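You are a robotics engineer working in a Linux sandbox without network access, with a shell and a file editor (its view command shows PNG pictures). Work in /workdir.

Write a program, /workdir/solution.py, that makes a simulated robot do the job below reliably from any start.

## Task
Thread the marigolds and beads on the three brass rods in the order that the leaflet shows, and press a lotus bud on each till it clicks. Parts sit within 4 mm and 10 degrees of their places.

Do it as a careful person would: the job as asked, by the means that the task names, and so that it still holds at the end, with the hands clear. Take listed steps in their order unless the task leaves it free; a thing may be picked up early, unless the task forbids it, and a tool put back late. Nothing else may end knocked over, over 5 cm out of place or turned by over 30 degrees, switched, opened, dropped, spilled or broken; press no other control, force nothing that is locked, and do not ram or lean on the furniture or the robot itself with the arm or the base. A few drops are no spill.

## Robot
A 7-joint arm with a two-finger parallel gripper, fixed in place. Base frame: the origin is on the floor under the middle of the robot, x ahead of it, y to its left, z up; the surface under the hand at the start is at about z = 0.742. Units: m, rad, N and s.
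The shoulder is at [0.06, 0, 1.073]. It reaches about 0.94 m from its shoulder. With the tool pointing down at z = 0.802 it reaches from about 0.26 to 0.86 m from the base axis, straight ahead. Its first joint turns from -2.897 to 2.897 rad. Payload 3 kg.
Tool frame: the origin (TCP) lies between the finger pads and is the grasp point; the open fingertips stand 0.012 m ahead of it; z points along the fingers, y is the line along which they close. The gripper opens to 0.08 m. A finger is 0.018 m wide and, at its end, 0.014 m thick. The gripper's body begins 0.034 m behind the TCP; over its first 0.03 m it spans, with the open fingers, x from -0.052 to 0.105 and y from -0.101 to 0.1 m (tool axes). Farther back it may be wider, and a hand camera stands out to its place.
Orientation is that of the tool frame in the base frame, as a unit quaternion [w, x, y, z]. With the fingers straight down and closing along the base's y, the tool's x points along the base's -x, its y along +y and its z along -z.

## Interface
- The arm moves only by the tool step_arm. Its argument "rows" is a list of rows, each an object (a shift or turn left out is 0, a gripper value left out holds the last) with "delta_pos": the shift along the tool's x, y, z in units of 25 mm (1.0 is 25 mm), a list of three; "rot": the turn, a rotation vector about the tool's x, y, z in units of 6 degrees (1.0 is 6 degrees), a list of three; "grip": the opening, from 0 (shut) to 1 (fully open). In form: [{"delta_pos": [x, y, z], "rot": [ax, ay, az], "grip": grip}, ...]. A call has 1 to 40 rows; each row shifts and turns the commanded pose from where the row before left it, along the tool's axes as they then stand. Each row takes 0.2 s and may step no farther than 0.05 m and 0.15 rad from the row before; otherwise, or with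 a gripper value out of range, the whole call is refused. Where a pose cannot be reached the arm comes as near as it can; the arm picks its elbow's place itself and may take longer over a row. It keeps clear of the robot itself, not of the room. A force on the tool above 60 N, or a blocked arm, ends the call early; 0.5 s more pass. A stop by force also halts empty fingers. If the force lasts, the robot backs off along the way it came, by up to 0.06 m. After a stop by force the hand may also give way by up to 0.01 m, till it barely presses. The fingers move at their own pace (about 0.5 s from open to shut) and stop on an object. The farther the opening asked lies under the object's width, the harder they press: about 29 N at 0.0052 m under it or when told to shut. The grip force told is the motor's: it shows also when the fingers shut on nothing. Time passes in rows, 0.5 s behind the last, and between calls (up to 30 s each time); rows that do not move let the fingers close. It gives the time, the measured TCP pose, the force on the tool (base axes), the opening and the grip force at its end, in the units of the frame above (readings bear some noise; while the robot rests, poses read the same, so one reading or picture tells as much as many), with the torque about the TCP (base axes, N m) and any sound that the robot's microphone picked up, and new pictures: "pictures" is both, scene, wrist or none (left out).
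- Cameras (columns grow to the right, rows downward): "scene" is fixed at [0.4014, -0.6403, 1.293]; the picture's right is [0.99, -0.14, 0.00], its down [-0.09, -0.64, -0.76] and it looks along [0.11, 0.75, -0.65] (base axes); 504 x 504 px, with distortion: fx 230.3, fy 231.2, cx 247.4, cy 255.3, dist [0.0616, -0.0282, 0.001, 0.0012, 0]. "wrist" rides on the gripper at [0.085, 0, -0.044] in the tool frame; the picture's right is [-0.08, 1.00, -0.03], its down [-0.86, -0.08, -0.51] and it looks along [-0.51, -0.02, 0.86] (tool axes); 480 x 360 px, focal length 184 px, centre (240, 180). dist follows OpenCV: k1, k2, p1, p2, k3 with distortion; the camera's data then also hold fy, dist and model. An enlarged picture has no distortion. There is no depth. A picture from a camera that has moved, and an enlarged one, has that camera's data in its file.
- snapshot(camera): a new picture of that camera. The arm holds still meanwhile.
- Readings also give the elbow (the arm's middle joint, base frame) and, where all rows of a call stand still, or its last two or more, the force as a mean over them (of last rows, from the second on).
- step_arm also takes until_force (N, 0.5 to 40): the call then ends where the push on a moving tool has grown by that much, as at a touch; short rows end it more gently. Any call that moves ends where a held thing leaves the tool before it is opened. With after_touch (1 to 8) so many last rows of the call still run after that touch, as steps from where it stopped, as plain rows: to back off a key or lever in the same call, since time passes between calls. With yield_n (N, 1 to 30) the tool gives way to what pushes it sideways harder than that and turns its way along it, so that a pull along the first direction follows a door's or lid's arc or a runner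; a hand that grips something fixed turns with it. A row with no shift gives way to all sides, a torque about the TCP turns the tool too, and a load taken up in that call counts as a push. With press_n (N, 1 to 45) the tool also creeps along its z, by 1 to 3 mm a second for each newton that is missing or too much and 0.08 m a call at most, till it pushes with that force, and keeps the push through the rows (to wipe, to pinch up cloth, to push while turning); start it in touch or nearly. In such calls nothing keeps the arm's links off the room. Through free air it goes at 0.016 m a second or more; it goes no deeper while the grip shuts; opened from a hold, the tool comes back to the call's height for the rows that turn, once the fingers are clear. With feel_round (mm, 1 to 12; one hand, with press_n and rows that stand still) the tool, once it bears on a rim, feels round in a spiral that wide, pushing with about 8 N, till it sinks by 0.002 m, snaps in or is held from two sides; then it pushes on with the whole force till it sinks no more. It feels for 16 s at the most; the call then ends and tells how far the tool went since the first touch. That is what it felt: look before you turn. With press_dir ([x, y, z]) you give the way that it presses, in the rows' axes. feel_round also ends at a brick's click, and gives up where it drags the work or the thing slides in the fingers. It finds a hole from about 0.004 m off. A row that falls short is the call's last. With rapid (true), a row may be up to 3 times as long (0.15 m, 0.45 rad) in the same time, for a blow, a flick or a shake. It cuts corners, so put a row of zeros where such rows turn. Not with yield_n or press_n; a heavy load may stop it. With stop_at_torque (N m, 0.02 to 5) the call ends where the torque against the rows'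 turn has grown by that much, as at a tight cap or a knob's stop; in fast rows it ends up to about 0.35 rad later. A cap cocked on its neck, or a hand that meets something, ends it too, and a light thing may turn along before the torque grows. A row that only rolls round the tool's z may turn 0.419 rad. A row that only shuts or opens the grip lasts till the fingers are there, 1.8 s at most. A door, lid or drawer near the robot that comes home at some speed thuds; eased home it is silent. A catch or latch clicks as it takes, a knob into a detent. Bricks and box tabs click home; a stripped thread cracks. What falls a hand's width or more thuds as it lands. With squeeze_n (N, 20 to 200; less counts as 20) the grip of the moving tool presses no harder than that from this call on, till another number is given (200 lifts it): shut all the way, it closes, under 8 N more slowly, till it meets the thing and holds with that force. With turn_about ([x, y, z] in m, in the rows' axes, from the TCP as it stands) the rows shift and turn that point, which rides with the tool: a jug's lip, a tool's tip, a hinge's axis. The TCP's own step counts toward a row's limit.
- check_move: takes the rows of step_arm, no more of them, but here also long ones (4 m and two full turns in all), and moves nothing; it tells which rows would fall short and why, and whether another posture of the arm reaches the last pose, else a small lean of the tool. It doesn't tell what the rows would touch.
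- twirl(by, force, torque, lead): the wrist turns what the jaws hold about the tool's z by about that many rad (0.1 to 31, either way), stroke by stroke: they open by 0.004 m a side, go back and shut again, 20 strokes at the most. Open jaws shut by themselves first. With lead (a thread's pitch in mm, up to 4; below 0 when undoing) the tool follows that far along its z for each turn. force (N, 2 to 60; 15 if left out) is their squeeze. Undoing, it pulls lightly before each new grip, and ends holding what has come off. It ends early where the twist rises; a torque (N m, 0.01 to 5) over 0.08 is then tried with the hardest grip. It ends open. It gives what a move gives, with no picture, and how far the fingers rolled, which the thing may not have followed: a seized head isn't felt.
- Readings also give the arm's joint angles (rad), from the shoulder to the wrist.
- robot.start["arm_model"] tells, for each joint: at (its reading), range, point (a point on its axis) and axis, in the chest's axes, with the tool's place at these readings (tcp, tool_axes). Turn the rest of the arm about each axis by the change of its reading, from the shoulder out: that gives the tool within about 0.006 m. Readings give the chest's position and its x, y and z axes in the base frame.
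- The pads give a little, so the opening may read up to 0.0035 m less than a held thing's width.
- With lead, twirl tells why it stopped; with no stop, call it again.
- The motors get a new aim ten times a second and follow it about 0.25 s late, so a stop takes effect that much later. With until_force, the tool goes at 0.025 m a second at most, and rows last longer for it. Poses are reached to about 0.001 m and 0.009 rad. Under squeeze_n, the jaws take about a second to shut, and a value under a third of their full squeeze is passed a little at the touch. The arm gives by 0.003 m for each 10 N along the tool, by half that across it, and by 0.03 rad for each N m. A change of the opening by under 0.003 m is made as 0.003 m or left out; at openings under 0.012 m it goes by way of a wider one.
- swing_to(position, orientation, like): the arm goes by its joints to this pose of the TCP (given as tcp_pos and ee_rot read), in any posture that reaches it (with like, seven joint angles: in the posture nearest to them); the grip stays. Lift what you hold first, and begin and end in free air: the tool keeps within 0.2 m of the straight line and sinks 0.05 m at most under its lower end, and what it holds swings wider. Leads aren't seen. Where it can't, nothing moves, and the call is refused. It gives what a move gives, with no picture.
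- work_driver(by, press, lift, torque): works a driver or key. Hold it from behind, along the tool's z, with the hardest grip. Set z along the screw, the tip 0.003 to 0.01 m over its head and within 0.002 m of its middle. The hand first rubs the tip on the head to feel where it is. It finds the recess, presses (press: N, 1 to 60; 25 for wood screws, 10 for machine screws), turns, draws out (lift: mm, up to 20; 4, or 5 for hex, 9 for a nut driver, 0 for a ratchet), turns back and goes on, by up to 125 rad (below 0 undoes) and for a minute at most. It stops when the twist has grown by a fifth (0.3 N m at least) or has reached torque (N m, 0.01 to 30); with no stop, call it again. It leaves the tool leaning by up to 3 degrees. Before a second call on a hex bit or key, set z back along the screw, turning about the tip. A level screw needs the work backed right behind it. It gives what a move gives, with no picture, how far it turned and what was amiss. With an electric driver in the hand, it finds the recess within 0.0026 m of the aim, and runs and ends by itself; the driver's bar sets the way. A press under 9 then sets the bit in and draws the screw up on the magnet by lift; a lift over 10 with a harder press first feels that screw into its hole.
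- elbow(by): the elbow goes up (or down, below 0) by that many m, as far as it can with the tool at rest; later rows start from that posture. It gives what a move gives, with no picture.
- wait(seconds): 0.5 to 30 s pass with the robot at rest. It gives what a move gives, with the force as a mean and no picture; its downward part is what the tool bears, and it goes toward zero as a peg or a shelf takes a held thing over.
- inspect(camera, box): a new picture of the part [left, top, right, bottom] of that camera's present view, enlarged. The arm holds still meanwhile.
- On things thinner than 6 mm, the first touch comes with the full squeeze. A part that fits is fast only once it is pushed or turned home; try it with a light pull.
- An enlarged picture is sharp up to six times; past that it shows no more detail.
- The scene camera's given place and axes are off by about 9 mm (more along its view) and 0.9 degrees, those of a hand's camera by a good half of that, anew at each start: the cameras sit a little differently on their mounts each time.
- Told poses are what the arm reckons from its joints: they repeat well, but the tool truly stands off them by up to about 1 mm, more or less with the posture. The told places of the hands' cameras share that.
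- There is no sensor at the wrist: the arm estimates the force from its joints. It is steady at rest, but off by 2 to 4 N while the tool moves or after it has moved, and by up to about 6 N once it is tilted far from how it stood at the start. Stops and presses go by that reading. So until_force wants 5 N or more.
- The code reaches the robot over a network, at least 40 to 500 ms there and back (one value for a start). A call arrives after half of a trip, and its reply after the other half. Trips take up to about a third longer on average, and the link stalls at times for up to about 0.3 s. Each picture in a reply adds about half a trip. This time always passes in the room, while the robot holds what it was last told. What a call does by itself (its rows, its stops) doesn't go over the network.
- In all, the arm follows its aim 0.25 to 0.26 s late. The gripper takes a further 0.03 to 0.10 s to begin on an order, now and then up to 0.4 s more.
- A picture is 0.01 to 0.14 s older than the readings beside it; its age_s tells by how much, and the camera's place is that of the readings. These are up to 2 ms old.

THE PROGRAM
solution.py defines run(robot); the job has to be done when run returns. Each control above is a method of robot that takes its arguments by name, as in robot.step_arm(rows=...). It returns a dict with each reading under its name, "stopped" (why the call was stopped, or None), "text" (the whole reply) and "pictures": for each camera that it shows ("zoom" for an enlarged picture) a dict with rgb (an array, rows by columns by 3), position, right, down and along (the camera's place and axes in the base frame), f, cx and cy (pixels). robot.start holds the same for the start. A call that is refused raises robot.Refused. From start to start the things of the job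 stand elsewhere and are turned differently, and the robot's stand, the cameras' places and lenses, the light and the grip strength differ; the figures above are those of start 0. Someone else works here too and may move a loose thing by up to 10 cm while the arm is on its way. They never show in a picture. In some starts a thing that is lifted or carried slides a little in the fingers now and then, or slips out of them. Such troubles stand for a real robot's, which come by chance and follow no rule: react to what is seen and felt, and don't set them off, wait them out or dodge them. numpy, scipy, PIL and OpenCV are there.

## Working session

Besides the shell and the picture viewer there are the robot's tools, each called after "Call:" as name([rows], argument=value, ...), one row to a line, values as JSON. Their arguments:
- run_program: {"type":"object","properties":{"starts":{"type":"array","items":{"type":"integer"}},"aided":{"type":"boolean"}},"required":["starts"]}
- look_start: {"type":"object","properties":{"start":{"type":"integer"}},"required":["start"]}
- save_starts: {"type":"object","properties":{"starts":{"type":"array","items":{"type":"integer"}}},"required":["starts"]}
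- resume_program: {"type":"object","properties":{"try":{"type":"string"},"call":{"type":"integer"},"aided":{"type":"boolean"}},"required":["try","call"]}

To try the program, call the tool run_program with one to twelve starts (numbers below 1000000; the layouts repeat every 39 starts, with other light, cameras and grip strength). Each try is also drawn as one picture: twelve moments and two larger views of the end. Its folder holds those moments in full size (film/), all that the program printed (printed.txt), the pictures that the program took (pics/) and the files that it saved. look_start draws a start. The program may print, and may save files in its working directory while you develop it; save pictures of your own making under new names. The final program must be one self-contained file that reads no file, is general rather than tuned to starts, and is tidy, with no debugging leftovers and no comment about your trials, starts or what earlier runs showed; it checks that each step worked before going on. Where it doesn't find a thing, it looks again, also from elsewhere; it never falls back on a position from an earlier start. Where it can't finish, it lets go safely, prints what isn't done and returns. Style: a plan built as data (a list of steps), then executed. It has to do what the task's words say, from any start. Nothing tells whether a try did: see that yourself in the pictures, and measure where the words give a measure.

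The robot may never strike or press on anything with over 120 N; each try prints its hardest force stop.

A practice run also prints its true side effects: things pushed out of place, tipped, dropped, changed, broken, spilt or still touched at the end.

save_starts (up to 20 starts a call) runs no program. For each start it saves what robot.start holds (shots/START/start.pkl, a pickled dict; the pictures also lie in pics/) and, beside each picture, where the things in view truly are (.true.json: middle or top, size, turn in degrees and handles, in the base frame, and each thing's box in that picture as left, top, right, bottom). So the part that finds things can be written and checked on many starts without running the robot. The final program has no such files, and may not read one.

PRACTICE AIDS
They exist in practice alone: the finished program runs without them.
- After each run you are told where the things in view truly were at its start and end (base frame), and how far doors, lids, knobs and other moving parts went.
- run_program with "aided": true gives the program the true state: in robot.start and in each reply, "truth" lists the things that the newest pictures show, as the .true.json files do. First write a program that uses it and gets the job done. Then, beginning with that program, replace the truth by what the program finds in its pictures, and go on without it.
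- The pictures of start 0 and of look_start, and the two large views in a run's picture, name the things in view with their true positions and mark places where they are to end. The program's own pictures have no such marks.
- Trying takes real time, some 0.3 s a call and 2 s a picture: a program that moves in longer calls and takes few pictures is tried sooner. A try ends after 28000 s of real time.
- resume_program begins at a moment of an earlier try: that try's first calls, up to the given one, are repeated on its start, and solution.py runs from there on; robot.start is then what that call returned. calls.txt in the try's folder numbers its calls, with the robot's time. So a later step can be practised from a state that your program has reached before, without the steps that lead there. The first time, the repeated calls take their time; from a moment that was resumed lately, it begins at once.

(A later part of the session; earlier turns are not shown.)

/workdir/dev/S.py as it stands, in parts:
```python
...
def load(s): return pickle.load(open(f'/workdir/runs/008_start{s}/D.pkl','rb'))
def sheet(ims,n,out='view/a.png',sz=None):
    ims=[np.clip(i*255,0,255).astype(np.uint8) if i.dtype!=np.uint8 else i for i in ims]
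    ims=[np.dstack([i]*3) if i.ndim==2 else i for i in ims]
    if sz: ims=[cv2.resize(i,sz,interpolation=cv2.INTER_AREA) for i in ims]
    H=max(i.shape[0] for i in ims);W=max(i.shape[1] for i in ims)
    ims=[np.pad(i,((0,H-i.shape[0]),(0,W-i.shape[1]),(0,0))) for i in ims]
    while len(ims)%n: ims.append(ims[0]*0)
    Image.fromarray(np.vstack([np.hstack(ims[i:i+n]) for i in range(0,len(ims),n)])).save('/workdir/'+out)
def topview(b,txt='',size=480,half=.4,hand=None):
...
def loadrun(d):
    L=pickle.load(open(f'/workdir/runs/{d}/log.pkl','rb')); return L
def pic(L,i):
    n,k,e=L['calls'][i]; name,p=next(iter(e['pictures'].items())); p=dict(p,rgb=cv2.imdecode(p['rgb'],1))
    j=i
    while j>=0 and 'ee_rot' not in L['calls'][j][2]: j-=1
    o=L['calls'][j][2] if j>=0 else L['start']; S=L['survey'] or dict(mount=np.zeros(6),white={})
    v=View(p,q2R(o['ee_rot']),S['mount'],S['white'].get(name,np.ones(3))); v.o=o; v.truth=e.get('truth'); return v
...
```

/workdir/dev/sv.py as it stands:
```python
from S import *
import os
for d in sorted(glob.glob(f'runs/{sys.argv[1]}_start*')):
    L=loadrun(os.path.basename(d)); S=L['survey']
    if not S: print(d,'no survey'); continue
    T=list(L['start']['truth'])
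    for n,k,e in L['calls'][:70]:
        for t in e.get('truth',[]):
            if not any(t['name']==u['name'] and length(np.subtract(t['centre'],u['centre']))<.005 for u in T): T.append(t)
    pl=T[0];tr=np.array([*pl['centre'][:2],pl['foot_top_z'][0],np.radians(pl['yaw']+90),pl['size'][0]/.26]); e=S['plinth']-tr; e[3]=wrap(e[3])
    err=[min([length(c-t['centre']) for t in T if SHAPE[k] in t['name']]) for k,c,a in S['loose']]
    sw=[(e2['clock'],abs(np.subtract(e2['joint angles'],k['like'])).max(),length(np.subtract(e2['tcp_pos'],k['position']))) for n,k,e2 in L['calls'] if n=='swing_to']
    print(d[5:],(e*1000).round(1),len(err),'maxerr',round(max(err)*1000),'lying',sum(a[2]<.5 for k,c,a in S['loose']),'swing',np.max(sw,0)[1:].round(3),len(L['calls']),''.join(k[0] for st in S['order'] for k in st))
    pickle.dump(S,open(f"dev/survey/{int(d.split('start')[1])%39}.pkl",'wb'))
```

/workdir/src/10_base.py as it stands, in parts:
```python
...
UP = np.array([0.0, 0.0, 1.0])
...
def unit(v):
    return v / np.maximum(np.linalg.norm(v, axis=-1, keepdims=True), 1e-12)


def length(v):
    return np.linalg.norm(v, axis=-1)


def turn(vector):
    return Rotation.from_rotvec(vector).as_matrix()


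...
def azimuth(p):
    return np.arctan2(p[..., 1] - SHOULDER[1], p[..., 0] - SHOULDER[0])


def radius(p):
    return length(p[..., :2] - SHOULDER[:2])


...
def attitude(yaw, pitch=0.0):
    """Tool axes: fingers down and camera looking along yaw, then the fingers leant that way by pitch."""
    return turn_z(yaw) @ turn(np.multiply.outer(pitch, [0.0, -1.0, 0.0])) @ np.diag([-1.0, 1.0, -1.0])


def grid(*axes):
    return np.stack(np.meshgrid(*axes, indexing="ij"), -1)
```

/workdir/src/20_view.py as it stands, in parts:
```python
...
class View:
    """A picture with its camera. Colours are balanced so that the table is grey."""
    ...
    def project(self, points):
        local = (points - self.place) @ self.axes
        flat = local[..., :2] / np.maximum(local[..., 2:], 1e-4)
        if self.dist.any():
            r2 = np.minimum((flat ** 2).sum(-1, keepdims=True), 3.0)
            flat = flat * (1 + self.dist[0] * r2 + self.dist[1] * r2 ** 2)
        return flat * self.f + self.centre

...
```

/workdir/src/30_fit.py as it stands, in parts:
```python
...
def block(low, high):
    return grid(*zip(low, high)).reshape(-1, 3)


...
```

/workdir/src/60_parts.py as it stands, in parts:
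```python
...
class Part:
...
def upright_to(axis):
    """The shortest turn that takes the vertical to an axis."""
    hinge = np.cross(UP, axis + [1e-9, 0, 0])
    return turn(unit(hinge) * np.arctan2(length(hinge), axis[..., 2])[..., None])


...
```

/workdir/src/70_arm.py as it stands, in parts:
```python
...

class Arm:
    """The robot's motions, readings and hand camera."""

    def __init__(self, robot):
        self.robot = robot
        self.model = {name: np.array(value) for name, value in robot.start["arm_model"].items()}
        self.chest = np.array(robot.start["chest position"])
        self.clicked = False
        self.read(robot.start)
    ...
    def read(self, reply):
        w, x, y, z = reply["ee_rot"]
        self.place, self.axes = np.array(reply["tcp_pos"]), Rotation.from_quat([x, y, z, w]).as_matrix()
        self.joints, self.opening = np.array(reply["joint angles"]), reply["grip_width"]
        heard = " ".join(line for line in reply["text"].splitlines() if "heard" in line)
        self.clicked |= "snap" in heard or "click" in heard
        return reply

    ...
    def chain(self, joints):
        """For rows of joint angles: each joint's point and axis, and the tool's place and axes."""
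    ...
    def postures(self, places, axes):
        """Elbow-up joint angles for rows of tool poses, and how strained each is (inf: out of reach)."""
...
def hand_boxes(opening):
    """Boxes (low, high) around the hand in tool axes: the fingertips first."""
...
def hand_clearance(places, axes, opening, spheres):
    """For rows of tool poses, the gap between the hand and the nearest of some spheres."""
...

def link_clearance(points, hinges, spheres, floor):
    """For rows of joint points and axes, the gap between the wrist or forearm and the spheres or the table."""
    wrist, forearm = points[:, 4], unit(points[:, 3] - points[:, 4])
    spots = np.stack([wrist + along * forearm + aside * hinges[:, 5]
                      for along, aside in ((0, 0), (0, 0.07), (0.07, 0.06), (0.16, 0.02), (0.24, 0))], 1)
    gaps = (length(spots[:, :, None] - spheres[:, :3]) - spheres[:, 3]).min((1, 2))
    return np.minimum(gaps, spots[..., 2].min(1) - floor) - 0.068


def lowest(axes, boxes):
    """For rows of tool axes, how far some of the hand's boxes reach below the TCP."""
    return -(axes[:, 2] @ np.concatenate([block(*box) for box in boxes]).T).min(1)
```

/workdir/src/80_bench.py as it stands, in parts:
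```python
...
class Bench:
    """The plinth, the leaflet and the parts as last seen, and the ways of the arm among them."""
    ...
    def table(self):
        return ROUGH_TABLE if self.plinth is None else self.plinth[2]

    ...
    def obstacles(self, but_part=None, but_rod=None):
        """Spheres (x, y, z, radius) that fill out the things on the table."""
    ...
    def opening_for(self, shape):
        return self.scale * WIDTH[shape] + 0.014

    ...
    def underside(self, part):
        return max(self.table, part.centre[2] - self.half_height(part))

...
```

Call:
run_program(starts=[1,2,6,14,21,8], aided=true)

```text
start 1: the program ran to its end; ended at 609 s after 432 calls; force stops 0; side effects: none; picture: runs/014_start1/film.png
truly, at the start (base frame, m): spire plinth middle [0.647, 0.294, 0.83], turned -42.0 degrees; silk marigold middle [0.503, 0.566, 0.761], turned -133.0 degrees; gilt bead middle [0.797, 0.224, 0.743], turned -126.0 degrees; silk marigold middle [0.567, 0.646, 0.753], turned -5.0 degrees; gilt bead middle [0.848, 0.085, 0.743], turned 20.0 degrees; silk marigold middle [0.537, 0.433, 0.761], turned 123.0 degrees; gilt bead middle [0.76, -0.019, 0.751], turned 19.0 degrees; silk marigold middle [0.465, 0.474, 0.761], turned 107.0 degrees; gilt bead middle [0.743, 0.045, 0.751], turned -3.0 degrees; silk marigold middle [0.331, 0.506, 0.753], turned 160.0 degrees; silk marigold middle [0.568, 0.525, 0.761], turned 80.0 degrees; gilt bead middle [0.766, 0.285, 0.743], turned 25.0 degrees; silk marigold middle [0.629, 0.576, 0.753], turned -2.0 degrees; lotus bud middle [0.78, 0.081, 0.768], turned 175.0 degrees; lotus bud middle [0.812, 0.008, 0.768], turned -137.0 degrees; lotus bud middle [0.588, 0.101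, 0.75], turned -88.0 degrees
truly, at the end (base frame, m): spire plinth middle [0.646, 0.294, 0.83], turned -42.0 degrees; silk marigold middle [0.711, 0.236, 0.775], turned -2.0 degrees; gilt bead middle [0.797, 0.224, 0.743], turned -126.0 degrees; silk marigold middle [0.581, 0.352, 0.827], turned -123.0 degrees; gilt bead middle [0.712, 0.235, 0.801], turned 92.0 degrees; silk marigold middle [0.646, 0.293, 0.791], turned 118.0 degrees; silk marigold middle [0.465, 0.474, 0.761], turned 107.0 degrees; silk marigold middle [0.582, 0.352, 0.775], turned 97.0 degrees; silk marigold middle [0.568, 0.525, 0.761], turned 80.0 degrees; gilt bead middle [0.766, 0.285, 0.743], turned 25.0 degrees; silk marigold middle [0.629, 0.576, 0.753], turned -2.0 degrees; lotus bud middle [0.62, -0.05, 0.76], turned -5.0 degrees; lotus bud middle [0.48, 0.21, 0.76], turned 74.0 degrees; lotus bud middle [0.589, 0.1, 0.749], turned 11.0 degrees; bead board middle [0.779, 0.023, 0.739], turned -46.0 degrees
Stopped: no bead part could be picked up. Not done: [('thread', 'bead', 1), ('thread', 'yellow', 2), ('thread', 'white', 1), ('thread', 'bead', 1), ('thread', 'orange', 1), ('cap', 0), ('cap', 2), ('cap', 1)]

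start 2: the program ran to its end; ended at 637 s after 455 calls; force stops 0; side effects: none; picture: runs/014_start2/film.png
truly, at the start (base frame, m): spire plinth middle [0.448, 0.418, 0.843], turned -34.0 degrees; silk marigold middle [0.279, 0.523, 0.774], turned -69.0 degrees; gilt bead middle [0.563, 0.17, 0.756], turned 115.0 degrees; silk marigold middle [0.031, 0.49, 0.766], turned 16.0 degrees; gilt bead middle [0.877, 0.336, 0.756], turned 88.0 degrees; silk marigold middle [0.334, 0.564, 0.774], turned 121.0 degrees; gilt bead middle [0.709, 0.209, 0.765], turned -106.0 degrees; silk marigold middle [0.132, 0.678, 0.774], turned 51.0 degrees; gilt bead middle [0.666, 0.253, 0.765], turned 39.0 degrees; silk marigold middle [0.256, 0.636, 0.774], turned 136.0 degrees; silk marigold middle [0.204, 0.565, 0.774], turned 139.0 degrees; gilt bead middle [0.672, 0.137, 0.756], turned 150.0 degrees; silk marigold middle [0.263, 0.733, 0.766], turned -100.0 degrees; lotus bud middle [0.678, 0.295, 0.781], turned -150.0 degrees; lotus bud middle [0.717, 0.27, 0.781], turned 88.0 degrees; lotus bud middle [0.632, 0.452, 0.763], turned 141.0 degrees
truly, at the end (base frame, m): spire plinth middle [0.448, 0.418, 0.843], turned -34.0 degrees; silk marigold middle [0.448, 0.418, 0.907], turned -65.0 degrees; silk marigold middle [0.448, 0.418, 0.804], turned -44.0 degrees; silk marigold middle [0.521, 0.369, 0.84], turned 178.0 degrees; silk marigold middle [0.447, 0.419, 0.856], turned 54.0 degrees; silk marigold middle [0.375, 0.467, 0.788], turned 164.0 degrees; silk marigold middle [0.52, 0.369, 0.788], turned -72.0 degrees; silk marigold middle [0.375, 0.467, 0.84], turned -139.0 degrees; lotus bud middle [0.52, 0.369, 0.884], turned -119.0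 degrees; lotus bud middle [0.375, 0.467, 0.884], turned -116.0 degrees; lotus bud middle [0.448, 0.418, 0.952], turned -79.0 degrees; marigold spire leaflet middle [0.655, 0.657, 0.881], turned -25.0 degrees; bead board middle [0.688, 0.271, 0.753], turned -31.0 degrees
All three spires are threaded and capped.

start 6: the program ran to its end; ended at 534 s after 453 calls; force stops 0; side effects: none; picture: runs/014_start6/film.png
truly, at the start (base frame, m): spire plinth middle [0.514, -0.246, 0.85], turned -106.0 degrees; silk marigold middle [0.537, 0.05, 0.774], turned 175.0 degrees; gilt bead middle [0.548, -0.638, 0.756], turned -115.0 degrees; silk marigold middle [0.656, 0.203, 0.774], turned 25.0 degrees; gilt bead middle [0.613, -0.479, 0.756], turned -100.0 degrees; silk marigold middle [0.628, 0.046, 0.774], turned 178.0 degrees; gilt bead middle [0.447, -0.528, 0.764], turned 90.0 degrees; silk marigold middle [0.511, -0.041, 0.774], turned -157.0 degrees; gilt bead middle [0.422, -0.48, 0.764], turned -61.0 degrees; silk marigold middle [0.407, -0.009, 0.767], turned -28.0 degrees; silk marigold middle [0.575, -0.064, 0.774], turned -33.0 degrees; gilt bead middle [0.399, -0.324, 0.756], turned 152.0 degrees; silk marigold middle [0.459, 0.239, 0.767], turned 75.0 degrees; lotus bud middle [0.491, -0.473, 0.783], turned -52.0 degrees; lotus bud middle [0.473, -0.561, 0.783], turned -168.0 degrees; lotus bud middle [0.502, -0.72, 0.763], turned -173.0 degrees
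truly, at the end (base frame, m): spire plinth middle [0.515, -0.246, 0.85], turned -106.0 degrees; silk marigold middle [0.489, -0.337, 0.79], turned -142.0 degrees; silk marigold middle [0.513, -0.246, 0.807], turned 40.0 degrees; silk marigold middle [0.489, -0.337, 0.847], turned 84.0 degrees; silk marigold middle [0.515, -0.245, 0.864], turned 179.0 degrees; silk marigold middle [0.541, -0.154, 0.79], turned 26.0 degrees; silk marigold middle [0.514, -0.246, 0.92], turned -31.0 degrees; silk marigold middle [0.54, -0.154, 0.847], turned -52.0 degrees; lotus bud middle [0.489, -0.338, 0.894], turned 35.0 degrees; lotus bud middle [0.54, -0.154, 0.894], turned -179.0 degrees; lotus bud middle [0.515, -0.246, 0.968], turned 34.0 degrees; marigold spire leaflet middle [0.827, -0.291, 0.88], turned -105.0 degrees; bead board middle [0.46, -0.515, 0.751], turned -97.0 degrees
All three spires are threaded and capped.

start 14: the program ran to its end; ended at 439 s after 416 calls; force stops 0; side effects: none; picture: runs/014_start14/film.png
truly, at the start (base frame, m): spire plinth middle [0.63, 0.314, 0.842], turned -67.0 degrees; silk marigold middle [0.405, 0.53, 0.771], turned 65.0 degrees; gilt bead middle [0.885, 0.27, 0.754], turned -156.0 degrees; silk marigold middle [0.612, 0.552, 0.764], turned -136.0 degrees; gilt bead middle [0.937, 0.022, 0.754], turned -107.0 degrees; silk marigold middle [0.491, 0.455, 0.771], turned 168.0 degrees; gilt bead middle [0.813, 0.087, 0.762], turned -119.0 degrees; silk marigold middle [0.471, 0.567, 0.771], turned -40.0 degrees; gilt bead middle [0.774, 0.138, 0.762], turned -135.0 degrees; silk marigold middle [0.399, 0.251, 0.764], turned -79.0 degrees; silk marigold middle [0.56, 0.514, 0.771], turned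 126.0 degrees; gilt bead middle [0.7, 0.356, 0.754], turned 115.0 degrees; silk marigold middle [0.244, 0.494, 0.764], turned -34.0 degrees; lotus bud middle [0.813, 0.157, 0.779], turned -105.0 degrees; lotus bud middle [0.86, 0.121, 0.779], turned -87.0 degrees; lotus bud middle [0.805, 0.3, 0.76], turned 120.0 degrees
truly, at the end (base frame, m): spire plinth middle [0.629, 0.314, 0.842], turned -67.0 degrees; silk marigold middle [0.663, 0.234, 0.786], turned 156.0 degrees; gilt bead middle [0.885, 0.27, 0.754], turned -156.0 degrees; silk marigold middle [0.612, 0.552, 0.764], turned -136.0 degrees; gilt bead middle [0.664, 0.233, 0.812], turned 11.0 degrees; silk marigold middle [0.593, 0.396, 0.838], turned 131.0 degrees; silk marigold middle [0.471, 0.567, 0.771], turned -40.0 degrees; silk marigold middle [0.594, 0.396, 0.786], turned -39.0 degrees; silk marigold middle [0.56, 0.514, 0.771], turned 126.0 degrees; gilt bead middle [0.7, 0.356, 0.754], turned 115.0 degrees; silk marigold middle [0.629, 0.314, 0.802], turned -72.0 degrees; lotus bud middle [0.813, 0.157, 0.779], turned -105.0 degrees; lotus bud middle [0.86, 0.121, 0.779], turned -87.0 degrees; lotus bud middle [0.817, 0.406, 0.76], turned -109.0 degrees
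Stopped: no bead part could be picked up. Not done: [('thread', 'bead', 1), ('thread', 'yellow', 2), ('thread', 'white', 1), ('thread', 'bead', 1), ('thread', 'orange', 1), ('cap', 0), ('cap', 2), ('cap', 1)]

start 21: the program ran to its end; ended at 699 s after 466 calls; force stops 0; side effects: none; picture: runs/014_start21/film.png
truly, at the start (base frame, m): spire plinth middle [0.606, 0.088, 0.829], turned -63.0 degrees; silk marigold middle [0.602, 0.296, 0.762], turned -15.0 degrees; gilt bead middle [0.604, -0.114, 0.752], turned -45.0 degrees; silk marigold middle [0.755, 0.545, 0.754], turned 61.0 degrees; gilt bead middle [0.857, -0.257, 0.744], turned 52.0 degrees; silk marigold middle [0.694, 0.305, 0.762], turned 160.0 degrees; gilt bead middle [0.662, -0.2, 0.752], turned -51.0 degrees; silk marigold middle [0.546, 0.359, 0.762], turned -49.0 degrees; gilt bead middle [0.662, -0.158, 0.752], turned -126.0 degrees; silk marigold middle [0.375, 0.457, 0.754], turned 145.0 degrees; silk marigold middle [0.623, 0.472, 0.762], turned -177.0 degrees; gilt bead middle [0.731, 0.007, 0.744], turned -107.0 degrees; silk marigold middle [0.654, 0.375, 0.762], turned 64.0 degrees; lotus bud middle [0.705, -0.109, 0.769], turned 73.0 degrees; lotus bud middle [0.711, -0.189, 0.769], turned 52.0 degrees; lotus bud middle [0.785, 0.061, 0.751], turned 143.0 degrees
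truly, at the end (base frame, m): spire plinth middle [0.605, 0.088, 0.829], turned -63.0 degrees; silk marigold middle [0.605, 0.088, 0.891], turned -15.0 degrees; silk marigold middle [0.567, 0.164, 0.826], turned -87.0 degrees; silk marigold middle [0.605, 0.088, 0.841], turned -59.0 degrees; silk marigold middle [0.567, 0.164, 0.775], turned 53.0 degrees; silk marigold middle [0.605, 0.088, 0.791], turned 64.0 degrees; lotus bud middle [0.567, 0.164, 0.868], turned -64.0 degrees; lotus bud middle [0.605, 0.088, 0.934], turned -146.0 degrees; marigold spire leaflet middle [0.935, 0.198, 0.869], turned -82.0 degrees; bead board middle [0.686, -0.171, 0.741], turned -65.0 degrees
All three spires are threaded and capped.

start 8: the program ran to its end; ended at 539 s after 472 calls; force stops 0; side effects: none; picture: runs/014_start8/film.png
truly, at the start (base frame, m): spire plinth middle [0.48, -0.141, 0.833], turned -102.0 degrees; silk marigold middle [0.508, 0.043, 0.759], turned -18.0 degrees; gilt bead middle [0.367, -0.216, 0.741], turned 68.0 degrees; silk marigold middle [0.631, -0.124, 0.752], turned 17.0 degrees; gilt bead middle [0.637, -0.412, 0.741], turned 98.0 degrees; silk marigold middle [0.548, 0.105, 0.759], turned -61.0 degrees; gilt bead middle [0.424, -0.431, 0.749], turned 108.0 degrees; silk marigold middle [0.623, 0.098, 0.759], turned 133.0 degrees; gilt bead middle [0.418, -0.395, 0.749], turned 105.0 degrees; silk marigold middle [0.815, 0.08, 0.752], turned -56.0 degrees; silk marigold middle [0.627, 0.015, 0.759], turned -88.0 degrees; gilt bead middle [0.613, -0.265, 0.741], turned 8.0 degrees; silk marigold middle [0.396, -0.017, 0.752], turned -18.0 degrees; lotus bud middle [0.465, -0.391, 0.766], turned 93.0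 degrees; lotus bud middle [0.462, -0.462, 0.766], turned -14.0 degrees; lotus bud middle [0.575, -0.369, 0.748], turned 56.0 degrees
truly, at the end (base frame, m): spire plinth middle [0.481, -0.14, 0.833], turned -102.0 degrees; silk marigold middle [0.462, -0.23, 0.775], turned -131.0 degrees; silk marigold middle [0.48, -0.14, 0.791], turned 11.0 degrees; silk marigold middle [0.499, -0.051, 0.829], turned 176.0 degrees; silk marigold middle [0.481, -0.14, 0.846], turned 176.0 degrees; silk marigold middle [0.481, -0.14, 0.9], turned 158.0 degrees; silk marigold middle [0.499, -0.049, 0.775], turned -5.0 degrees; silk marigold middle [0.463, -0.231, 0.829], turned 52.0 degrees; lotus bud middle [0.499, -0.05, 0.875], turned 76.0 degrees; lotus bud middle [0.463, -0.231, 0.875], turned 56.0 degrees; lotus bud middle [0.481, -0.14, 0.947], turned 2.0 degrees; marigold spire leaflet middle [0.801, -0.188, 0.865], turned -98.0 degrees; bead board middle [0.454, -0.417, 0.737], turned -89.0 degrees
All three spires are threaded and capped.
```

```bash
cd /workdir; for d in runs/014_*; do echo "== $d"; grep -E 'LOST|GONE|SHIFT|REFUSED|CRASH|LOOK|follow|later|survey|press|stopped' $d/log.txt | cut -c1-130 | head -40; done
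```

```text
== runs/014_start1
47 43s survey {} 15
47 43s STEP ('survey',)
47 43s survey {} 15
47 43s later [0.2, 0.1, 1.1, 1.1, 0.3, 0.2, 1.2, inf, 3.1, 0.2, 0.3, inf, 0.1, 0.9, 0.2]
221 285s SHIFT bud [0.7789, 0.0803, 0.7691]
242 318s SHIFT bud [0.8093, 0.0084, 0.7691]
263 352s SHIFT bud [0.5875, 0.1064, 0.7508]
284 386s SHIFT bud [0.5596, 0.0809, 0.7495]
305 418s SHIFT bud [0.5905, 0.1004, 0.7501]
326 450s SHIFT bud [0.5897, 0.0999, 0.7496]
347 481s SHIFT bud [0.5905, 0.0995, 0.7495]
368 512s SHIFT bud [0.5902, 0.0997, 0.7496]
387 542s ! step_arm stopped in row 7: the force on the tool changed by as much as was asked; the commanded pose now lies on the ro
389 544s SHIFT bud [0.5904, 0.1002, 0.7489]
410 576s SHIFT bud [0.5898, 0.0997, 0.7499]
== runs/014_start14
51 38s survey {} 16
51 38s STEP ('survey',)
51 38s survey {} 16
51 38s later [0.2, 0.4, 0.1, 0.2, 0.6, 0.4, 0.8, inf, 0.9, 1.1, 4.0, inf, 0.5, 0.8, 0.1, 0.2]
51 38s SHIFT bud [0.8153, 0.3007, 0.7607]
63 55s LOST bud [0.805, 0.2995, 0.8128]
92 93s GONE
205 235s REFUSED swing_to it found no way there; nothing moved
211 244s follow 0.7014311 [0.6308, 0.3129, 0.7461, 0.4106, 1.0057] {0: array([0.594, 0.394, 0.87 ]), 1: array([0.63 , 0.313, 0.938
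280 323s survey {} 10
282 326s GONE
302 341s survey {} 10
304 344s GONE
324 360s survey {} 10
326 363s GONE
346 378s survey {} 10
348 381s GONE
368 397s survey {} 10
370 400s GONE
390 415s survey {} 10
392 418s GONE
412 434s survey {} 10
414 437s GONE
== runs/014_start2
48 47s survey {} 15
48 47s STEP ('survey',)
48 47s survey {} 15
48 47s later [0.2, 0.1, 1.0, 0.2, 0.4, 0.2, 0.6, 8.4, 0.2, 0.1, 0.2, 0.3, 0.1, 4.8, 0.3]
119 155s ! step_arm stopped in row 11: the force on the tool changed by as much as was asked; the commanded pose now lies on the r
373 528s ! step_arm stopped in row 8: the force on the tool changed by as much as was asked; the commanded pose now lies on the ro
373 528s press 14 True [0.2, 0.1, -4.4]
399 560s ! step_arm stopped in row 8: the force on the tool changed by as much as was asked; the commanded pose now lies on the ro
399 560s press 14 False [0.7, 0.3, -3.4]
400 563s ! step_arm stopped in row 8: the force on the tool changed by as much as was asked; the commanded pose now lies on the ro
400 563s press 22 True [0.6, 0.3, -4.6]
428 604s ! step_arm stopped in row 3: the force on the tool changed by as much as was asked; the commanded pose now lies on the ro
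433 609s ! step_arm stopped in row 3: the force on the tool changed by as much as was asked; the commanded pose now lies on the ro
438 614s ! step_arm stopped in row 3: the force on the tool changed by as much as was asked; the commanded pose now lies on the ro
443 619s ! step_arm stopped in row 3: the force on the tool changed by as much as was asked; the commanded pose now lies on the ro
449 627s ! step_arm stopped in row 8: the force on the tool changed by as much as was asked; the commanded pose now lies on the ro
449 627s press 14 False [0.0, -0.2, -3.7]
450 629s ! step_arm stopped in row 7: the force on the tool changed by as much as was asked; the commanded pose now lies on the ro
450 629s press 22 False [0.0, -0.1, -3.8]
451 632s ! step_arm stopped in row 8: the force on the tool changed by as much as was asked; the commanded pose now lies on the ro
451 632s press 30 True [-0.6, -0.2, -5.2]
== runs/014_start21
47 49s survey {} 15
47 49s STEP ('survey',)
47 49s survey {} 15
47 49s later [0.2, 0.2, 0.4, 0.2, 0.2, 5.2, 0.2, 7.5, 0.4, 2.7, 0.2, 0.4, 0.5, 0.2, 1.7]
106 147s GONE
188 273s follow 0.74118924 [0.6068, 0.0866, 0.7372, 0.4759, 0.964] {0: array([0.568, 0.162, 0.856]), 1: array([0.606, 0.086, 0.921
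288 433s REFUSED swing_to it found no way there; nothing moved
294 442s follow 0.6273099 [0.6065, 0.0873, 0.7372, 0.473, 0.964] {0: array([0.567, 0.163, 0.856]), 1: array([0.606, 0.087, 0.921])
406 610s ! step_arm stopped in row 8: the force on the tool changed by as much as was asked; the commanded pose now lies on the ro
406 610s press 14 True [0.0, 0.2, -5.6]
432 647s ! step_arm stopped in row 7: the force on the tool changed by as much as was asked; the commanded pose now lies on the ro
432 647s press 14 True [0.9, 0.2, -5.3]
461 693s ! step_arm stopped in row 7: the force on the tool changed by as much as was asked; the commanded pose now lies on the ro
461 693s press 14 True [0.5, 0.2, -4.5]
== runs/014_start6
48 30s survey {} 17
48 30s STEP ('survey',)
48 30s survey {} 17
48 30s later [0.4, 0.2, inf, inf, 0.9, 0.3, 0.2, 1.5, 0.7, 1.3, 0.7, 0.6, 0.2, inf, 0.7, 0.9, 0.4]
48 30s SHIFT bud [0.5073, -0.721, 0.7611]
66 65s ! step_arm stopped in row 7: the force on the tool changed by as much as was asked; the commanded pose now lies on the ro [
190 218s ! step_arm stopped in row 8: the force on the tool changed by as much as was asked; the commanded pose now lies on the ro
394 470s ! step_arm stopped in row 7: the force on the tool changed by as much as was asked; the commanded pose now lies on the ro
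394 470s press 14 True [0.2, 0.2, -5.3]
420 500s ! step_arm stopped in row 7: the force on the tool changed by as much as was asked; the commanded pose now lies on the ro
420 500s press 14 True [-0.2, -0.6, -4.4]
449 531s ! step_arm stopped in row 6: the force on the tool changed by as much as was asked; the commanded pose now lies on the ro
449 531s press 14 True [-0.3, -0.2, -2.4]
== runs/014_start8
46 28s survey {} 15
46 28s STEP ('survey',)
46 28s survey {} 15
46 28s later [0.5, 0.6, 0.6, 3.8, 2.1, 2.2, 1.1, 2.2, 0.3, 0.5, 2.5, 0.6, 1.2, 0.5, 1.0]
100 90s survey {} 13
184 189s GONE
233 248s SHIFT bead [0.4194, -0.3974, 0.7437]
252 277s ! step_arm stopped in row 7: the force on the tool changed by as much as was asked; the commanded pose now lies on the ro
405 464s ! step_arm stopped in row 7: the force on the tool changed by as much as was asked; the commanded pose now lies on the ro
405 464s press 14 True [0.0, -0.1, -5.3]
430 491s follow 0.5734691 [0.4816, -0.1412, 0.7311, -0.2071, 1.0473] {1: array([ 0.481, -0.141,  0.931]), 2: array([ 0.463, -0.231
439 503s ! step_arm stopped in row 8: the force on the tool changed by as much as was asked; the commanded pose now lies on the ro
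439 503s press 14 True [0.3, -0.3, -5.3]
468 536s ! step_arm stopped in row 5: the force on the tool changed by as much as was asked; the commanded pose now lies on the ro
468 536s press 14 True [-0.7, 0.0, -1.7]
```

```bash
cd /workdir && python dev/sv.py 014; cat >> dev/S.py <<'E'
def bench_of(s):
    class R: pass
    r=R(); r.start=pickle.load(open(f'/workdir/shots/{s%39}/start.pkl','rb')); S=pickle.load(open(f'/workdir/dev/survey/{s%39}.pkl','rb'))
    b=Bench(Arm(r)); b.plinth=S['plinth']; b.leaflet=S['leaflet']; b.loose=[Part(*p) for p in S['loose']]; b.order=S['order']; return b
E
cat > dev/u8.py <<'E'
from S import *
ims=[]
for s in(1,14,6):
    b=bench_of(s); ims.append(topview(b,str(s),size=520,half=.42))
for s in(1,14,6):
    L=loadrun(f'014_start{s}'); i=[i for i,(n,k,e) in enumerate(L['calls'][:32]) if n=='snapshot'][-1]; ims.append(cv2.resize(pic(L,i).raw,(520,390))[::-1,::-1])
sheet(ims,3)
E
python dev/u8.py
```

```text
014_start1 [-0.5  0.6  1.5 -1.7 -4.5] 15 maxerr 8 lying 1 swing [0.442 0.001] 432 obybybwbooby
014_start14 [ 0.5 -1.7  1.1  8.7 -2. ] 16 maxerr 393 lying 1 swing [0.495 0.002] 415 obybybwbooby
014_start2 [-0.4  0.6  0.2 -5.8 -1.8] 15 maxerr 5 lying 1 swing [0.377 0.002] 455 obybybwbooby
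014_start21 [-0.1 -0.6  0.2 -0.9 -5.3] 15 maxerr 7 lying 1 swing [0.569 0.002] 465 obybybwbooby
014_start6 [ 0.2  0.3 -1.7  6.5  2.4] 17 maxerr 842 lying 1 swing [0.339 0.002] 453 obybybwbooby
014_start8 [-0.1  0.2 -1.9  7.3  1.1] 15 maxerr 5 lying 1 swing [0.345 0.002] 472 obybybwbooby
```

View /workdir/view/a.png

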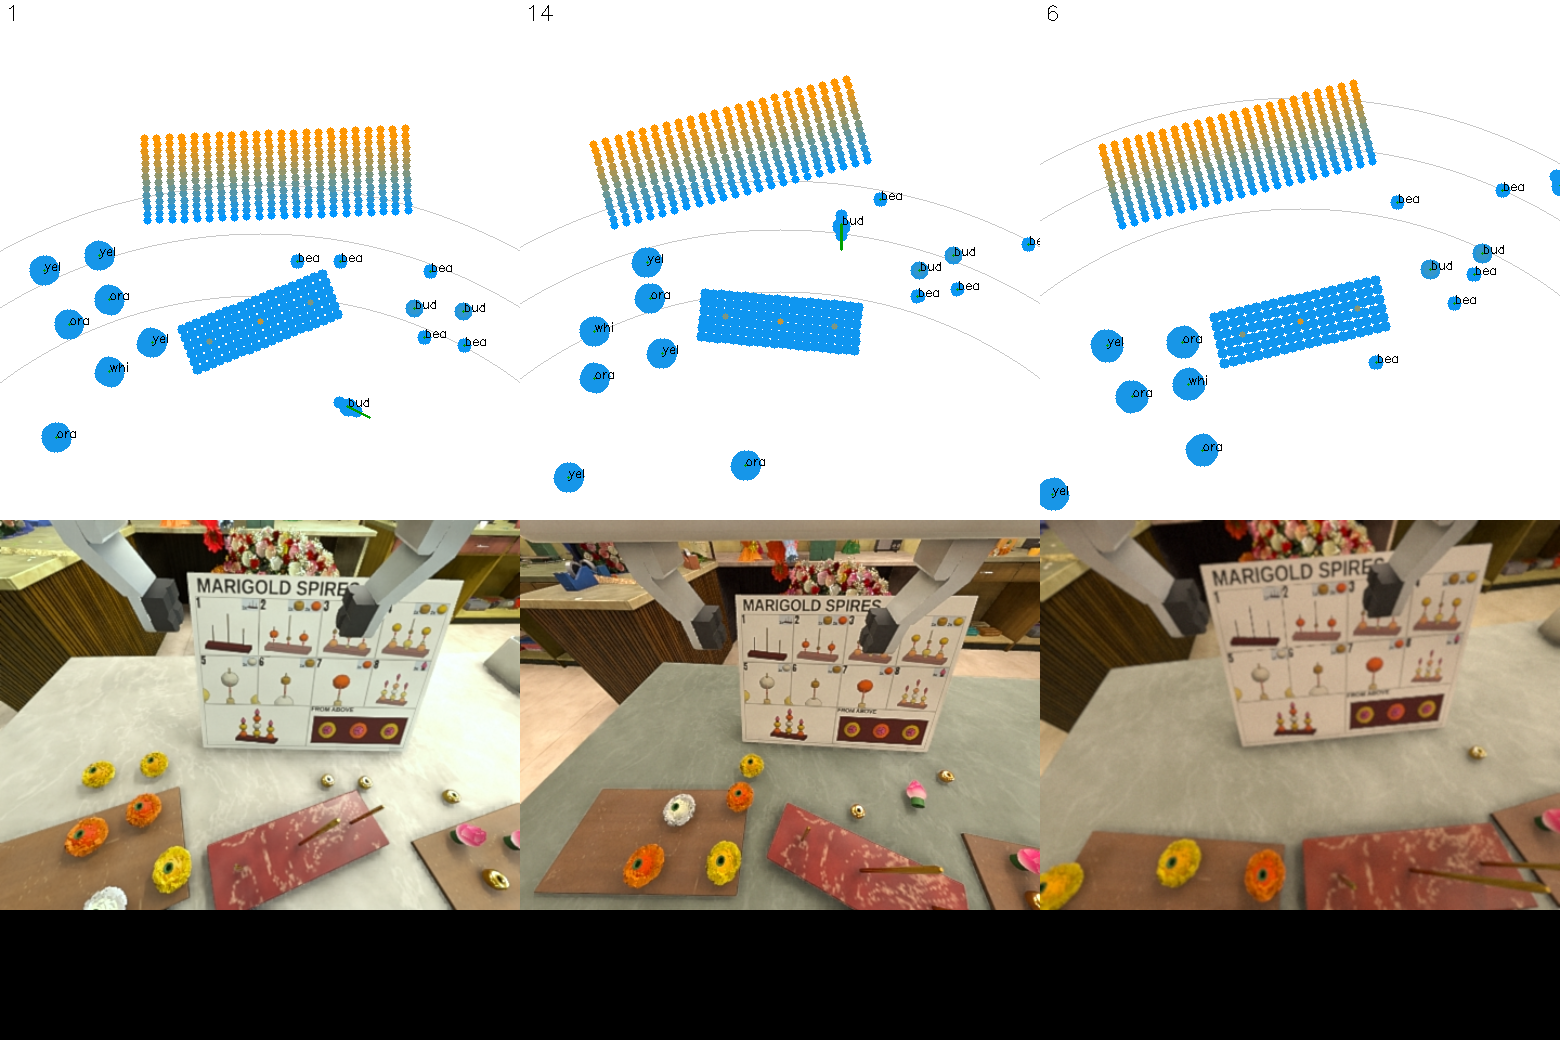

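```bash
cd /workdir && cat > dev/u9.py <<'E'
from S import *
def diag(b,p,pitches=np.arange(-60,61,5),rolls=(0,)):
    G=grid(np.radians(np.arange(0,360,5)),np.radians(pitches),np.radians(rolls)).reshape(-1,3)
    axes=upright_to(p.axis)@attitude(G[:,0]+azimuth(p.centre),G[:,1])@turn(np.outer(G[:,2],[1,0,0])); op=b.opening_for(p.shape)
    floor, boxes = b.underside(p), hand_boxes(op)
    lift = floor + np.maximum(0.002 + lowest(axes, boxes[:2]), 0.006 + lowest(axes, boxes[2:])) - p.centre[2]
    places = p.centre + np.maximum(lift, 0)[:, None] * (UP - 0.3 * axes[:, :, 2] * [1, 1, 0])
    ok=lift<.0125; G,axes,places=G[ok],axes[ok],places[ok]
    sp=b.obstacles(but_part=p); leaf=sp[3:3+308]; rest=sp[3+308:]
    g1=hand_clearance(places,axes,op,leaf); g2=hand_clearance(places,axes,op,rest)
    j,st=b.arm.postures(places,axes); g3=link_clearance(*b.arm.chain(j)[:2],sp[sp[:,2]>b.table+.02],b.table)
    m=np.where(np.isfinite(st),np.minimum(np.minimum(g1,g2),g3),-1)
    print(p.kind,p.centre,'r',radius(p.centre).round(3),'reachable',np.isfinite(st).sum())
    for k in np.argsort(-m)[:5]: print('   ',np.degrees(G[k]).round(),'leaf %.1f rest %.1f link %.1f strain %.1f'%(g1[k]*1e3,g2[k]*1e3,g3[k]*1e3,st[k]))
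if __name__=='__main__':
  for s,P in((1,[[.797,.224,.7445],[.766,.285,.7445]]),(14,[[.885,.27,.754],[.7,.356,.754]])):
    b=bench_of(s)
    for c in P:
        b.loose=[q for q in b.loose if length(q.centre-c)>.02]; p=Part('bead',np.array(c),UP); diag(b,p); b.loose.append(p)
E
python dev/u9.py; grep -n -B3 -A3 -E 'SHIFT' runs/014_start8/log.txt | cut -c1-150; sed -n 1,25p runs/014_start14/log.txt | cut -c1-150 | tail -16
```

```text
bead [0.797  0.224  0.7445] r 0.77 reachable 788
    [ 0. -5.  0.] leaf 27.5 rest 9.8 link 6.0 strain 2.2
    [ 5. -5.  0.] leaf 28.6 rest 11.0 link 4.8 strain 2.2
    [10. -5.  0.] leaf 29.9 rest 8.5 link 3.5 strain 2.2
    [355.  -5.   0.] leaf 20.3 rest 2.8 link 7.0 strain 2.2
    [15. -5.  0.] leaf 29.5 rest 5.8 link 2.1 strain 2.1
bead [0.766  0.285  0.7445] r 0.761 reachable 839
    [175. -25.   0.] leaf 32.7 rest -5.0 link -4.4 strain 0.2
    [175. -30.   0.] leaf 43.6 rest -5.0 link 8.9 strain 0.3
    [175. -35.   0.] leaf 45.4 rest -5.0 link 7.3 strain 0.4
    [155. -30.   0.] leaf 27.9 rest -5.0 link 12.2 strain 0.3
    [75. 30.  0.] leaf -2.9 rest -5.0 link 17.2 strain 0.4
bead [0.885 0.27  0.754] r 0.868 reachable 70
    [20. 30.  0.] leaf 38.4 rest 2.7 link -2.3 strain 3.1
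    [25. 30.  0.] leaf 40.6 rest -3.1 link 4.6 strain 3.7
    [15. 30.  0.] leaf 35.8 rest 0.9 link -7.9 strain 2.7
    [190. -30.   0.] leaf 33.1 rest -0.3 link -9.8 strain 3.6
    [195. -30.   0.] leaf 35.4 rest 0.3 link -10.0 strain 3.9
bead [0.7   0.356 0.754] r 0.732 reachable 976
    [330. -20.   0.] leaf 39.3 rest 14.7 link 5.0 strain 3.5
    [300. -25.   0.] leaf 31.0 rest 4.9 link 6.5 strain 1.5
    [325. -20.   0.] leaf 35.6 rest 12.3 link 4.9 strain 2.8
    [145.  20.   0.] leaf 36.9 rest 8.3 link 4.8 strain 3.2
    [ 40. -20.   0.] leaf 55.2 rest 4.2 link 7.1 strain 2.2
97-230 246s engage [0.0, 0.0] [-0.7, -0.4, -41.7] 41.1 0.04
98-233 248s sits 0.6 0.91 ERR [0.4, 0.5, -1.5] tilt 0
99-233 248s STEP ('thread', 'bead', 1)
100:233 248s SHIFT bead [0.4194, -0.3974, 0.7437]
101-236 253s measure bead 0.005 0.82 [0.4175, -0.3947, 0.7475] [-0.026, -0.0129, 0.9996] ERR [-0.5, 0.3, -1.5] tilt 0
102-236 253s grasp 6.3 [10.0, 20.0] 0.533
103-240 258s measure bead 0.007 1.0 [0.4173, -0.3943, 0.7477] [0.0019, -0.0001, 1.0] ERR [-0.7, 0.7, -1.3] tilt 0
53 44s grasp 9.7 [-110.0, -20.0] 0.803
57 49s measure bud 0.007 0.91 [0.8048, 0.2995, 0.7607] [0.8976, 0.4404, -0.0215] ERR [-0.2, -0.5, 0.7] tilt 90
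60 52s measure bud 0.004 0.8 [0.8046, 0.2996, 0.7606] [0.8979, 0.4398, -0.0203] ERR [-0.4, -0.4, 0.6] tilt 90
61 53s closed in [0.3104, -0.0451, 0.8485]
63 55s lifted 0.0 [-0.7, -0.0, 2.5] [0.3819, 0.9103, 0.1596]
63 55s LOST bud [0.805, 0.2995, 0.8128]
64 56s STEP ('thread', 'orange', 0)
67 62s measure orange 0.005 0.74 [0.3992, 0.2501, 0.7642] [0.0282, 0.0111, 0.9995] ERR [0.2, -0.9, 0.2] tilt 0
67 62s grasp 0.8 [-10.0, -10.0] 0.421
71 66s measure orange 0.007 0.88 [0.3994, 0.2503, 0.7645] [0.0219, 0.0049, 0.9997] ERR [0.4, -0.7, 0.5] tilt 0
74 69s measure orange 0.004 0.74 [0.4002, 0.2507, 0.7636] [0.0147, 0.0083, 0.9999] ERR [1.2, -0.3, -0.4] tilt 0
75 70s closed in [-0.695, -0.3176, 0.2972]
77 74s lifted 0.0351 [-0.8031, -0.0, 0.1629] [0.1702, -0.0006, -0.9854]
77 74s thread 0.5 46.0
81 79s tip 0 0.98 [-0.0265, 0.5396, 0.0]
83 81s in hand 0.68 [-0.1432, -0.8509, 0.5506] [-0.0139, -0.0076, -0.0023] ERR [1.2, -0.0, 1.0] tilt 0
```

```bash
cd /workdir && cat > dev/u10.py <<'E'
from S import *
ims=[]
for s in(0,1,2,3,4,5,6,8):
    class R: pass
    r=R(); r.start=pickle.load(open(f'shots/{s}/start.pkl','rb')); a=Arm(r); v=View(r.start['pictures']['scene'])
    pts,h,_,_=a.chain(a.joints[None]); w=pts[0,4]; f=h[0,4]*np.sign(h[0,4]@(pts[0,3]-w))
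    im=cv2.resize(v.raw,None,fx=3,fy=3,interpolation=cv2.INTER_CUBIC)
    for al,sd,rr in((0,0,.055),(0,.04,.055),(0,.082,.055),(.06,.09,.035),(.12,.08,.035),(.18,.05,.05),(.22,0,.06),(.3,0,.06)):
        p=w+al*f+sd*h[0,5]; d=unit(p-v.place); u=unit(np.cross(d,UP)); t=np.linspace(0,6.28,30)[:,None]
        cv2.polylines(im,[(3*v.project(p+rr*(np.cos(t)*u+np.sin(t)*np.cross(d,u)))).astype(np.int32)],True,(0,255,0))
    for bx in hand_boxes(.08): cv2.polylines(im,[cv2.convexHull((3*v.project(a.place+block(*bx)@a.axes.T)).astype(np.int32))],True,(255,0,0))
    c=(3*v.project(w-.08*UP)).astype(int); im=np.pad(im,((330,330),(330,330),(0,0)))[c[1]:c[1]+660,c[0]:c[0]+660]; ims.append(cv2.resize(im,(400,400),interpolation=cv2.INTER_AREA))
sheet(ims,4)
E
python dev/u10.py
```

```text
(no output)
```

View /workdir/view/a.png

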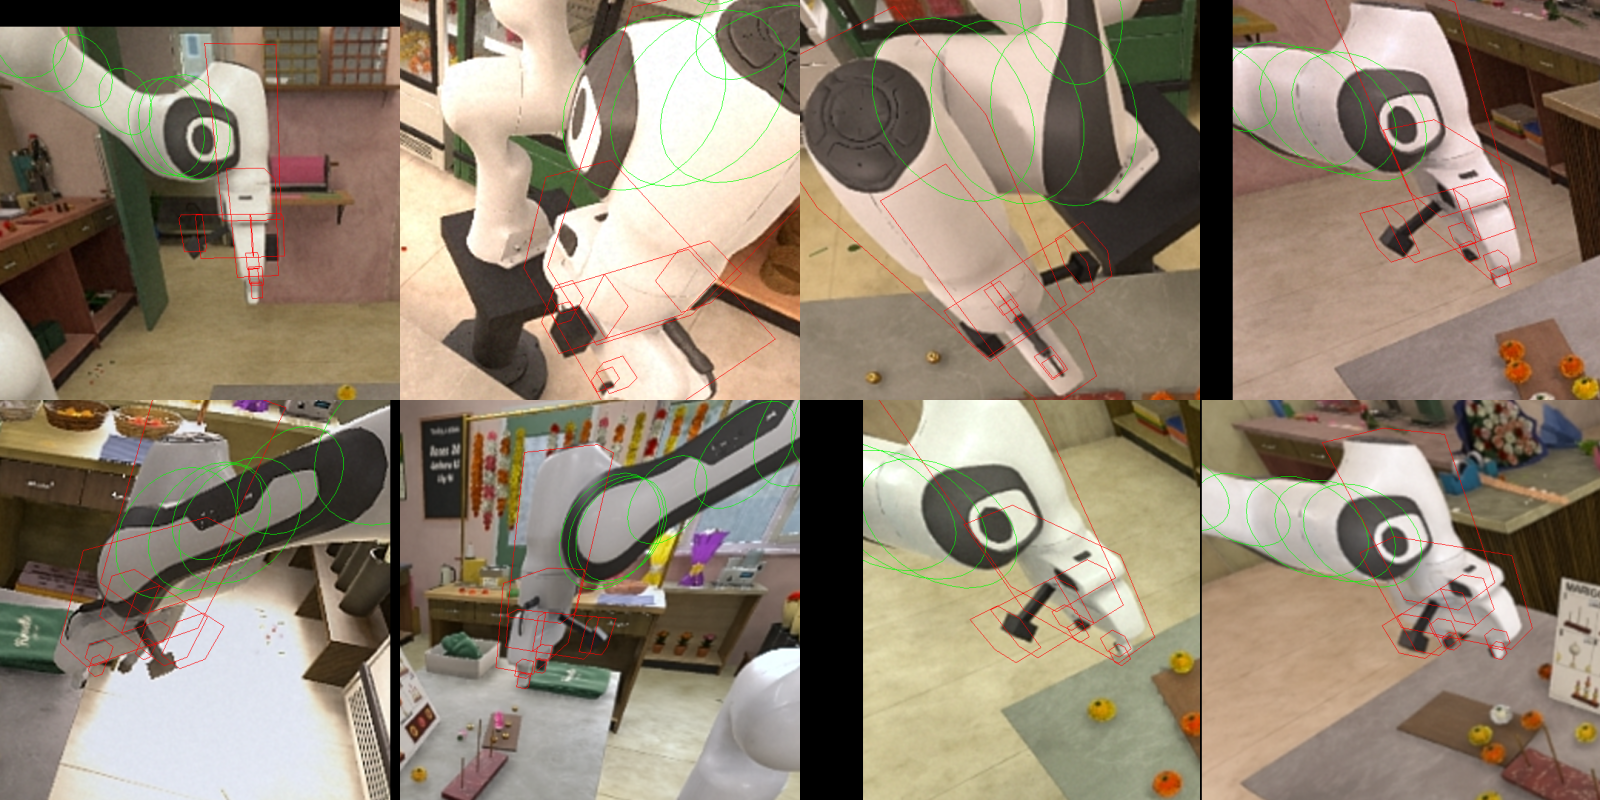

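```bash
cd /workdir && python - <<'E'
s=open('src/70_arm.py').read()
a=s.index('def link_clearance'); b=s.index('def lowest')
s=s[:a]+'''def link_clearance(points, hinges, spheres, floor):
    """For rows of joint points and axes, the gap between the wrist or forearm and the spheres or the table."""
    back, aside, size = FOREARM.T
    spots = points[:, None, 4] - back[:, None] * hinges[:, None, 4] + aside[:, None] * hinges[:, None, 5]
    gaps = (length(spots[:, :, None] - spheres[:, :3]) - spheres[:, 3]).min(2)
    return (np.minimum(gaps, spots[..., 2] - floor) - size).min(1)


'''+s[b:]
s=s.replace('''class Arm:''','''# Spheres round the wrist and forearm: how far back from the wrist, how far to the side, radius.
FOREARM = np.array([[0, 0, 0.056], [0, 0.04, 0.056], [0, 0.082, 0.056], [0.06, 0.09, 0.04], [0.12, 0.08, 0.04],
                    [0.18, 0.05, 0.052], [0.22, 0, 0.062], [0.30, 0, 0.062]])


class Arm:''',1)
open('src/70_arm.py','w').write(s)
s=open('dev/u9.py').read()
s=s.replace("diag(b,p); b.loose","diag(b,p); diag(b,p,rolls=(-12,-6,6,12)); b.loose").replace("[:5]:","[:3]:")
open('dev/u9.py','w').write(s)
E
python dev/u9.py; python - <<'E'
import pickle,numpy as np
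m=pickle.load(open('/workdir/shots/0/start.pkl','rb'))['arm_model']; p=np.array(m['point']); print(np.array(m['axis'][4])@(p[4]-p[3]))
E
grep -h lifted runs/014_start14/log.txt | cut -c1-30 | tr '\n' ' '; echo;  grep -h lifted runs/014_start6/log.txt | cut -c1-24 | tr '\n' ' '
```

```text
bead [0.797  0.224  0.7445] r 0.77 reachable 788
    [ 5. -5.  0.] leaf 28.6 rest 11.0 link 11.2 strain 2.2
    [ 0. -5.  0.] leaf 27.5 rest 9.8 link 12.4 strain 2.2
    [10. -5.  0.] leaf 29.9 rest 8.5 link 9.9 strain 2.2
bead [0.797  0.224  0.7445] r 0.77 reachable 1514
    [ 0.  0. -6.] leaf 36.1 rest 13.3 link 14.9 strain 0.8
    [ 0. -5. -6.] leaf 30.8 rest 13.1 link 30.5 strain 2.2
    [ 5.  0. -6.] leaf 36.3 rest 11.0 link 16.4 strain 0.9
bead [0.766  0.285  0.7445] r 0.761 reachable 839
    [340. -10.   0.] leaf 4.2 rest 0.3 link 16.2 strain 3.6
    [335. -10.   0.] leaf -2.4 rest -1.3 link 16.4 strain 3.3
    [335.  -5.   0.] leaf 1.2 rest -1.3 link -2.5 strain 1.2
bead [0.766  0.285  0.7445] r 0.761 reachable 1636
    [345.  -5.  -6.] leaf 18.7 rest 2.4 link 4.4 strain 0.9
    [345. -10.  -6.] leaf 14.7 rest 2.2 link 20.8 strain 2.6
    [40.  0. -6.] leaf 1.2 rest 5.7 link 1.5 strain 1.0
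bead [0.885 0.27  0.754] r 0.868 reachable 70
    [20. 30.  0.] leaf 38.4 rest 2.7 link 9.7 strain 3.1
    [15. 30.  0.] leaf 35.8 rest 0.9 link 0.2 strain 2.7
    [200. -30.   0.] leaf 36.5 rest 2.6 link -1.0 strain 4.7
bead [0.885 0.27  0.754] r 0.868 reachable 170
    [230. -40.  -6.] leaf 39.6 rest 12.1 link 30.6 strain 4.4
    [230. -45.  -6.] leaf 39.9 rest 11.1 link 28.9 strain 3.8
    [15. 30. -6.] leaf 39.4 rest 10.2 link 19.1 strain 3.5
bead [0.7   0.356 0.754] r 0.732 reachable 976
    [330. -20.   0.] leaf 39.3 rest 14.7 link 18.7 strain 3.5
    [325. -20.   0.] leaf 35.6 rest 12.3 link 16.9 strain 2.8
    [320. -20.   0.] leaf 34.3 rest 10.2 link 14.9 strain 2.2
bead [0.7   0.356 0.754] r 0.732 reachable 1928
    [160.  20.   6.] leaf 26.3 rest 18.3 link 22.5 strain 3.5
    [155.  20.   6.] leaf 31.0 rest 16.5 link 20.2 strain 2.6
    [165.  15.  -6.] leaf 23.4 rest 21.7 link 15.3 strain 2.6
0.38396064
63 55s lifted 0.0 [-0.7, -0.0, 77 74s lifted 0.0351 [-0.8031, 104 110s lifted 0.0224 [0.7, 0 129 140s lifted 0.0362 [0.1304 154 172s lifted 0.0224 [-2.6,  179 202s lifted 0.0362 [0.7514 204 233s lifted 0.0224 [-3.8,  238 282s lifted 0.0359 [-0.240 
60 53s lifted 0.0538 [-0 81 84s lifted 0.0396 [-0 106 115s lifted 0.024 [0 131 144s lifted 0.0398 [ 156 176s lifted 0.0226 [ 181 207s lifted 0.0408 [ 206 237s lifted 0.0242 [ 231 268s lifted 0.041 [- 256 303s lifted 0.024 [- 281 333s lifted 0.0391 [ 306 364s lifted 0.0391 [ 331 396s lifted 0.0228 [ 359 430s lifted 0.0403 [ 384 458s lifted 0.0295 [ 410 488s lifted 0.03 [0. 436 516s lifted 0.0295 [ 
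```

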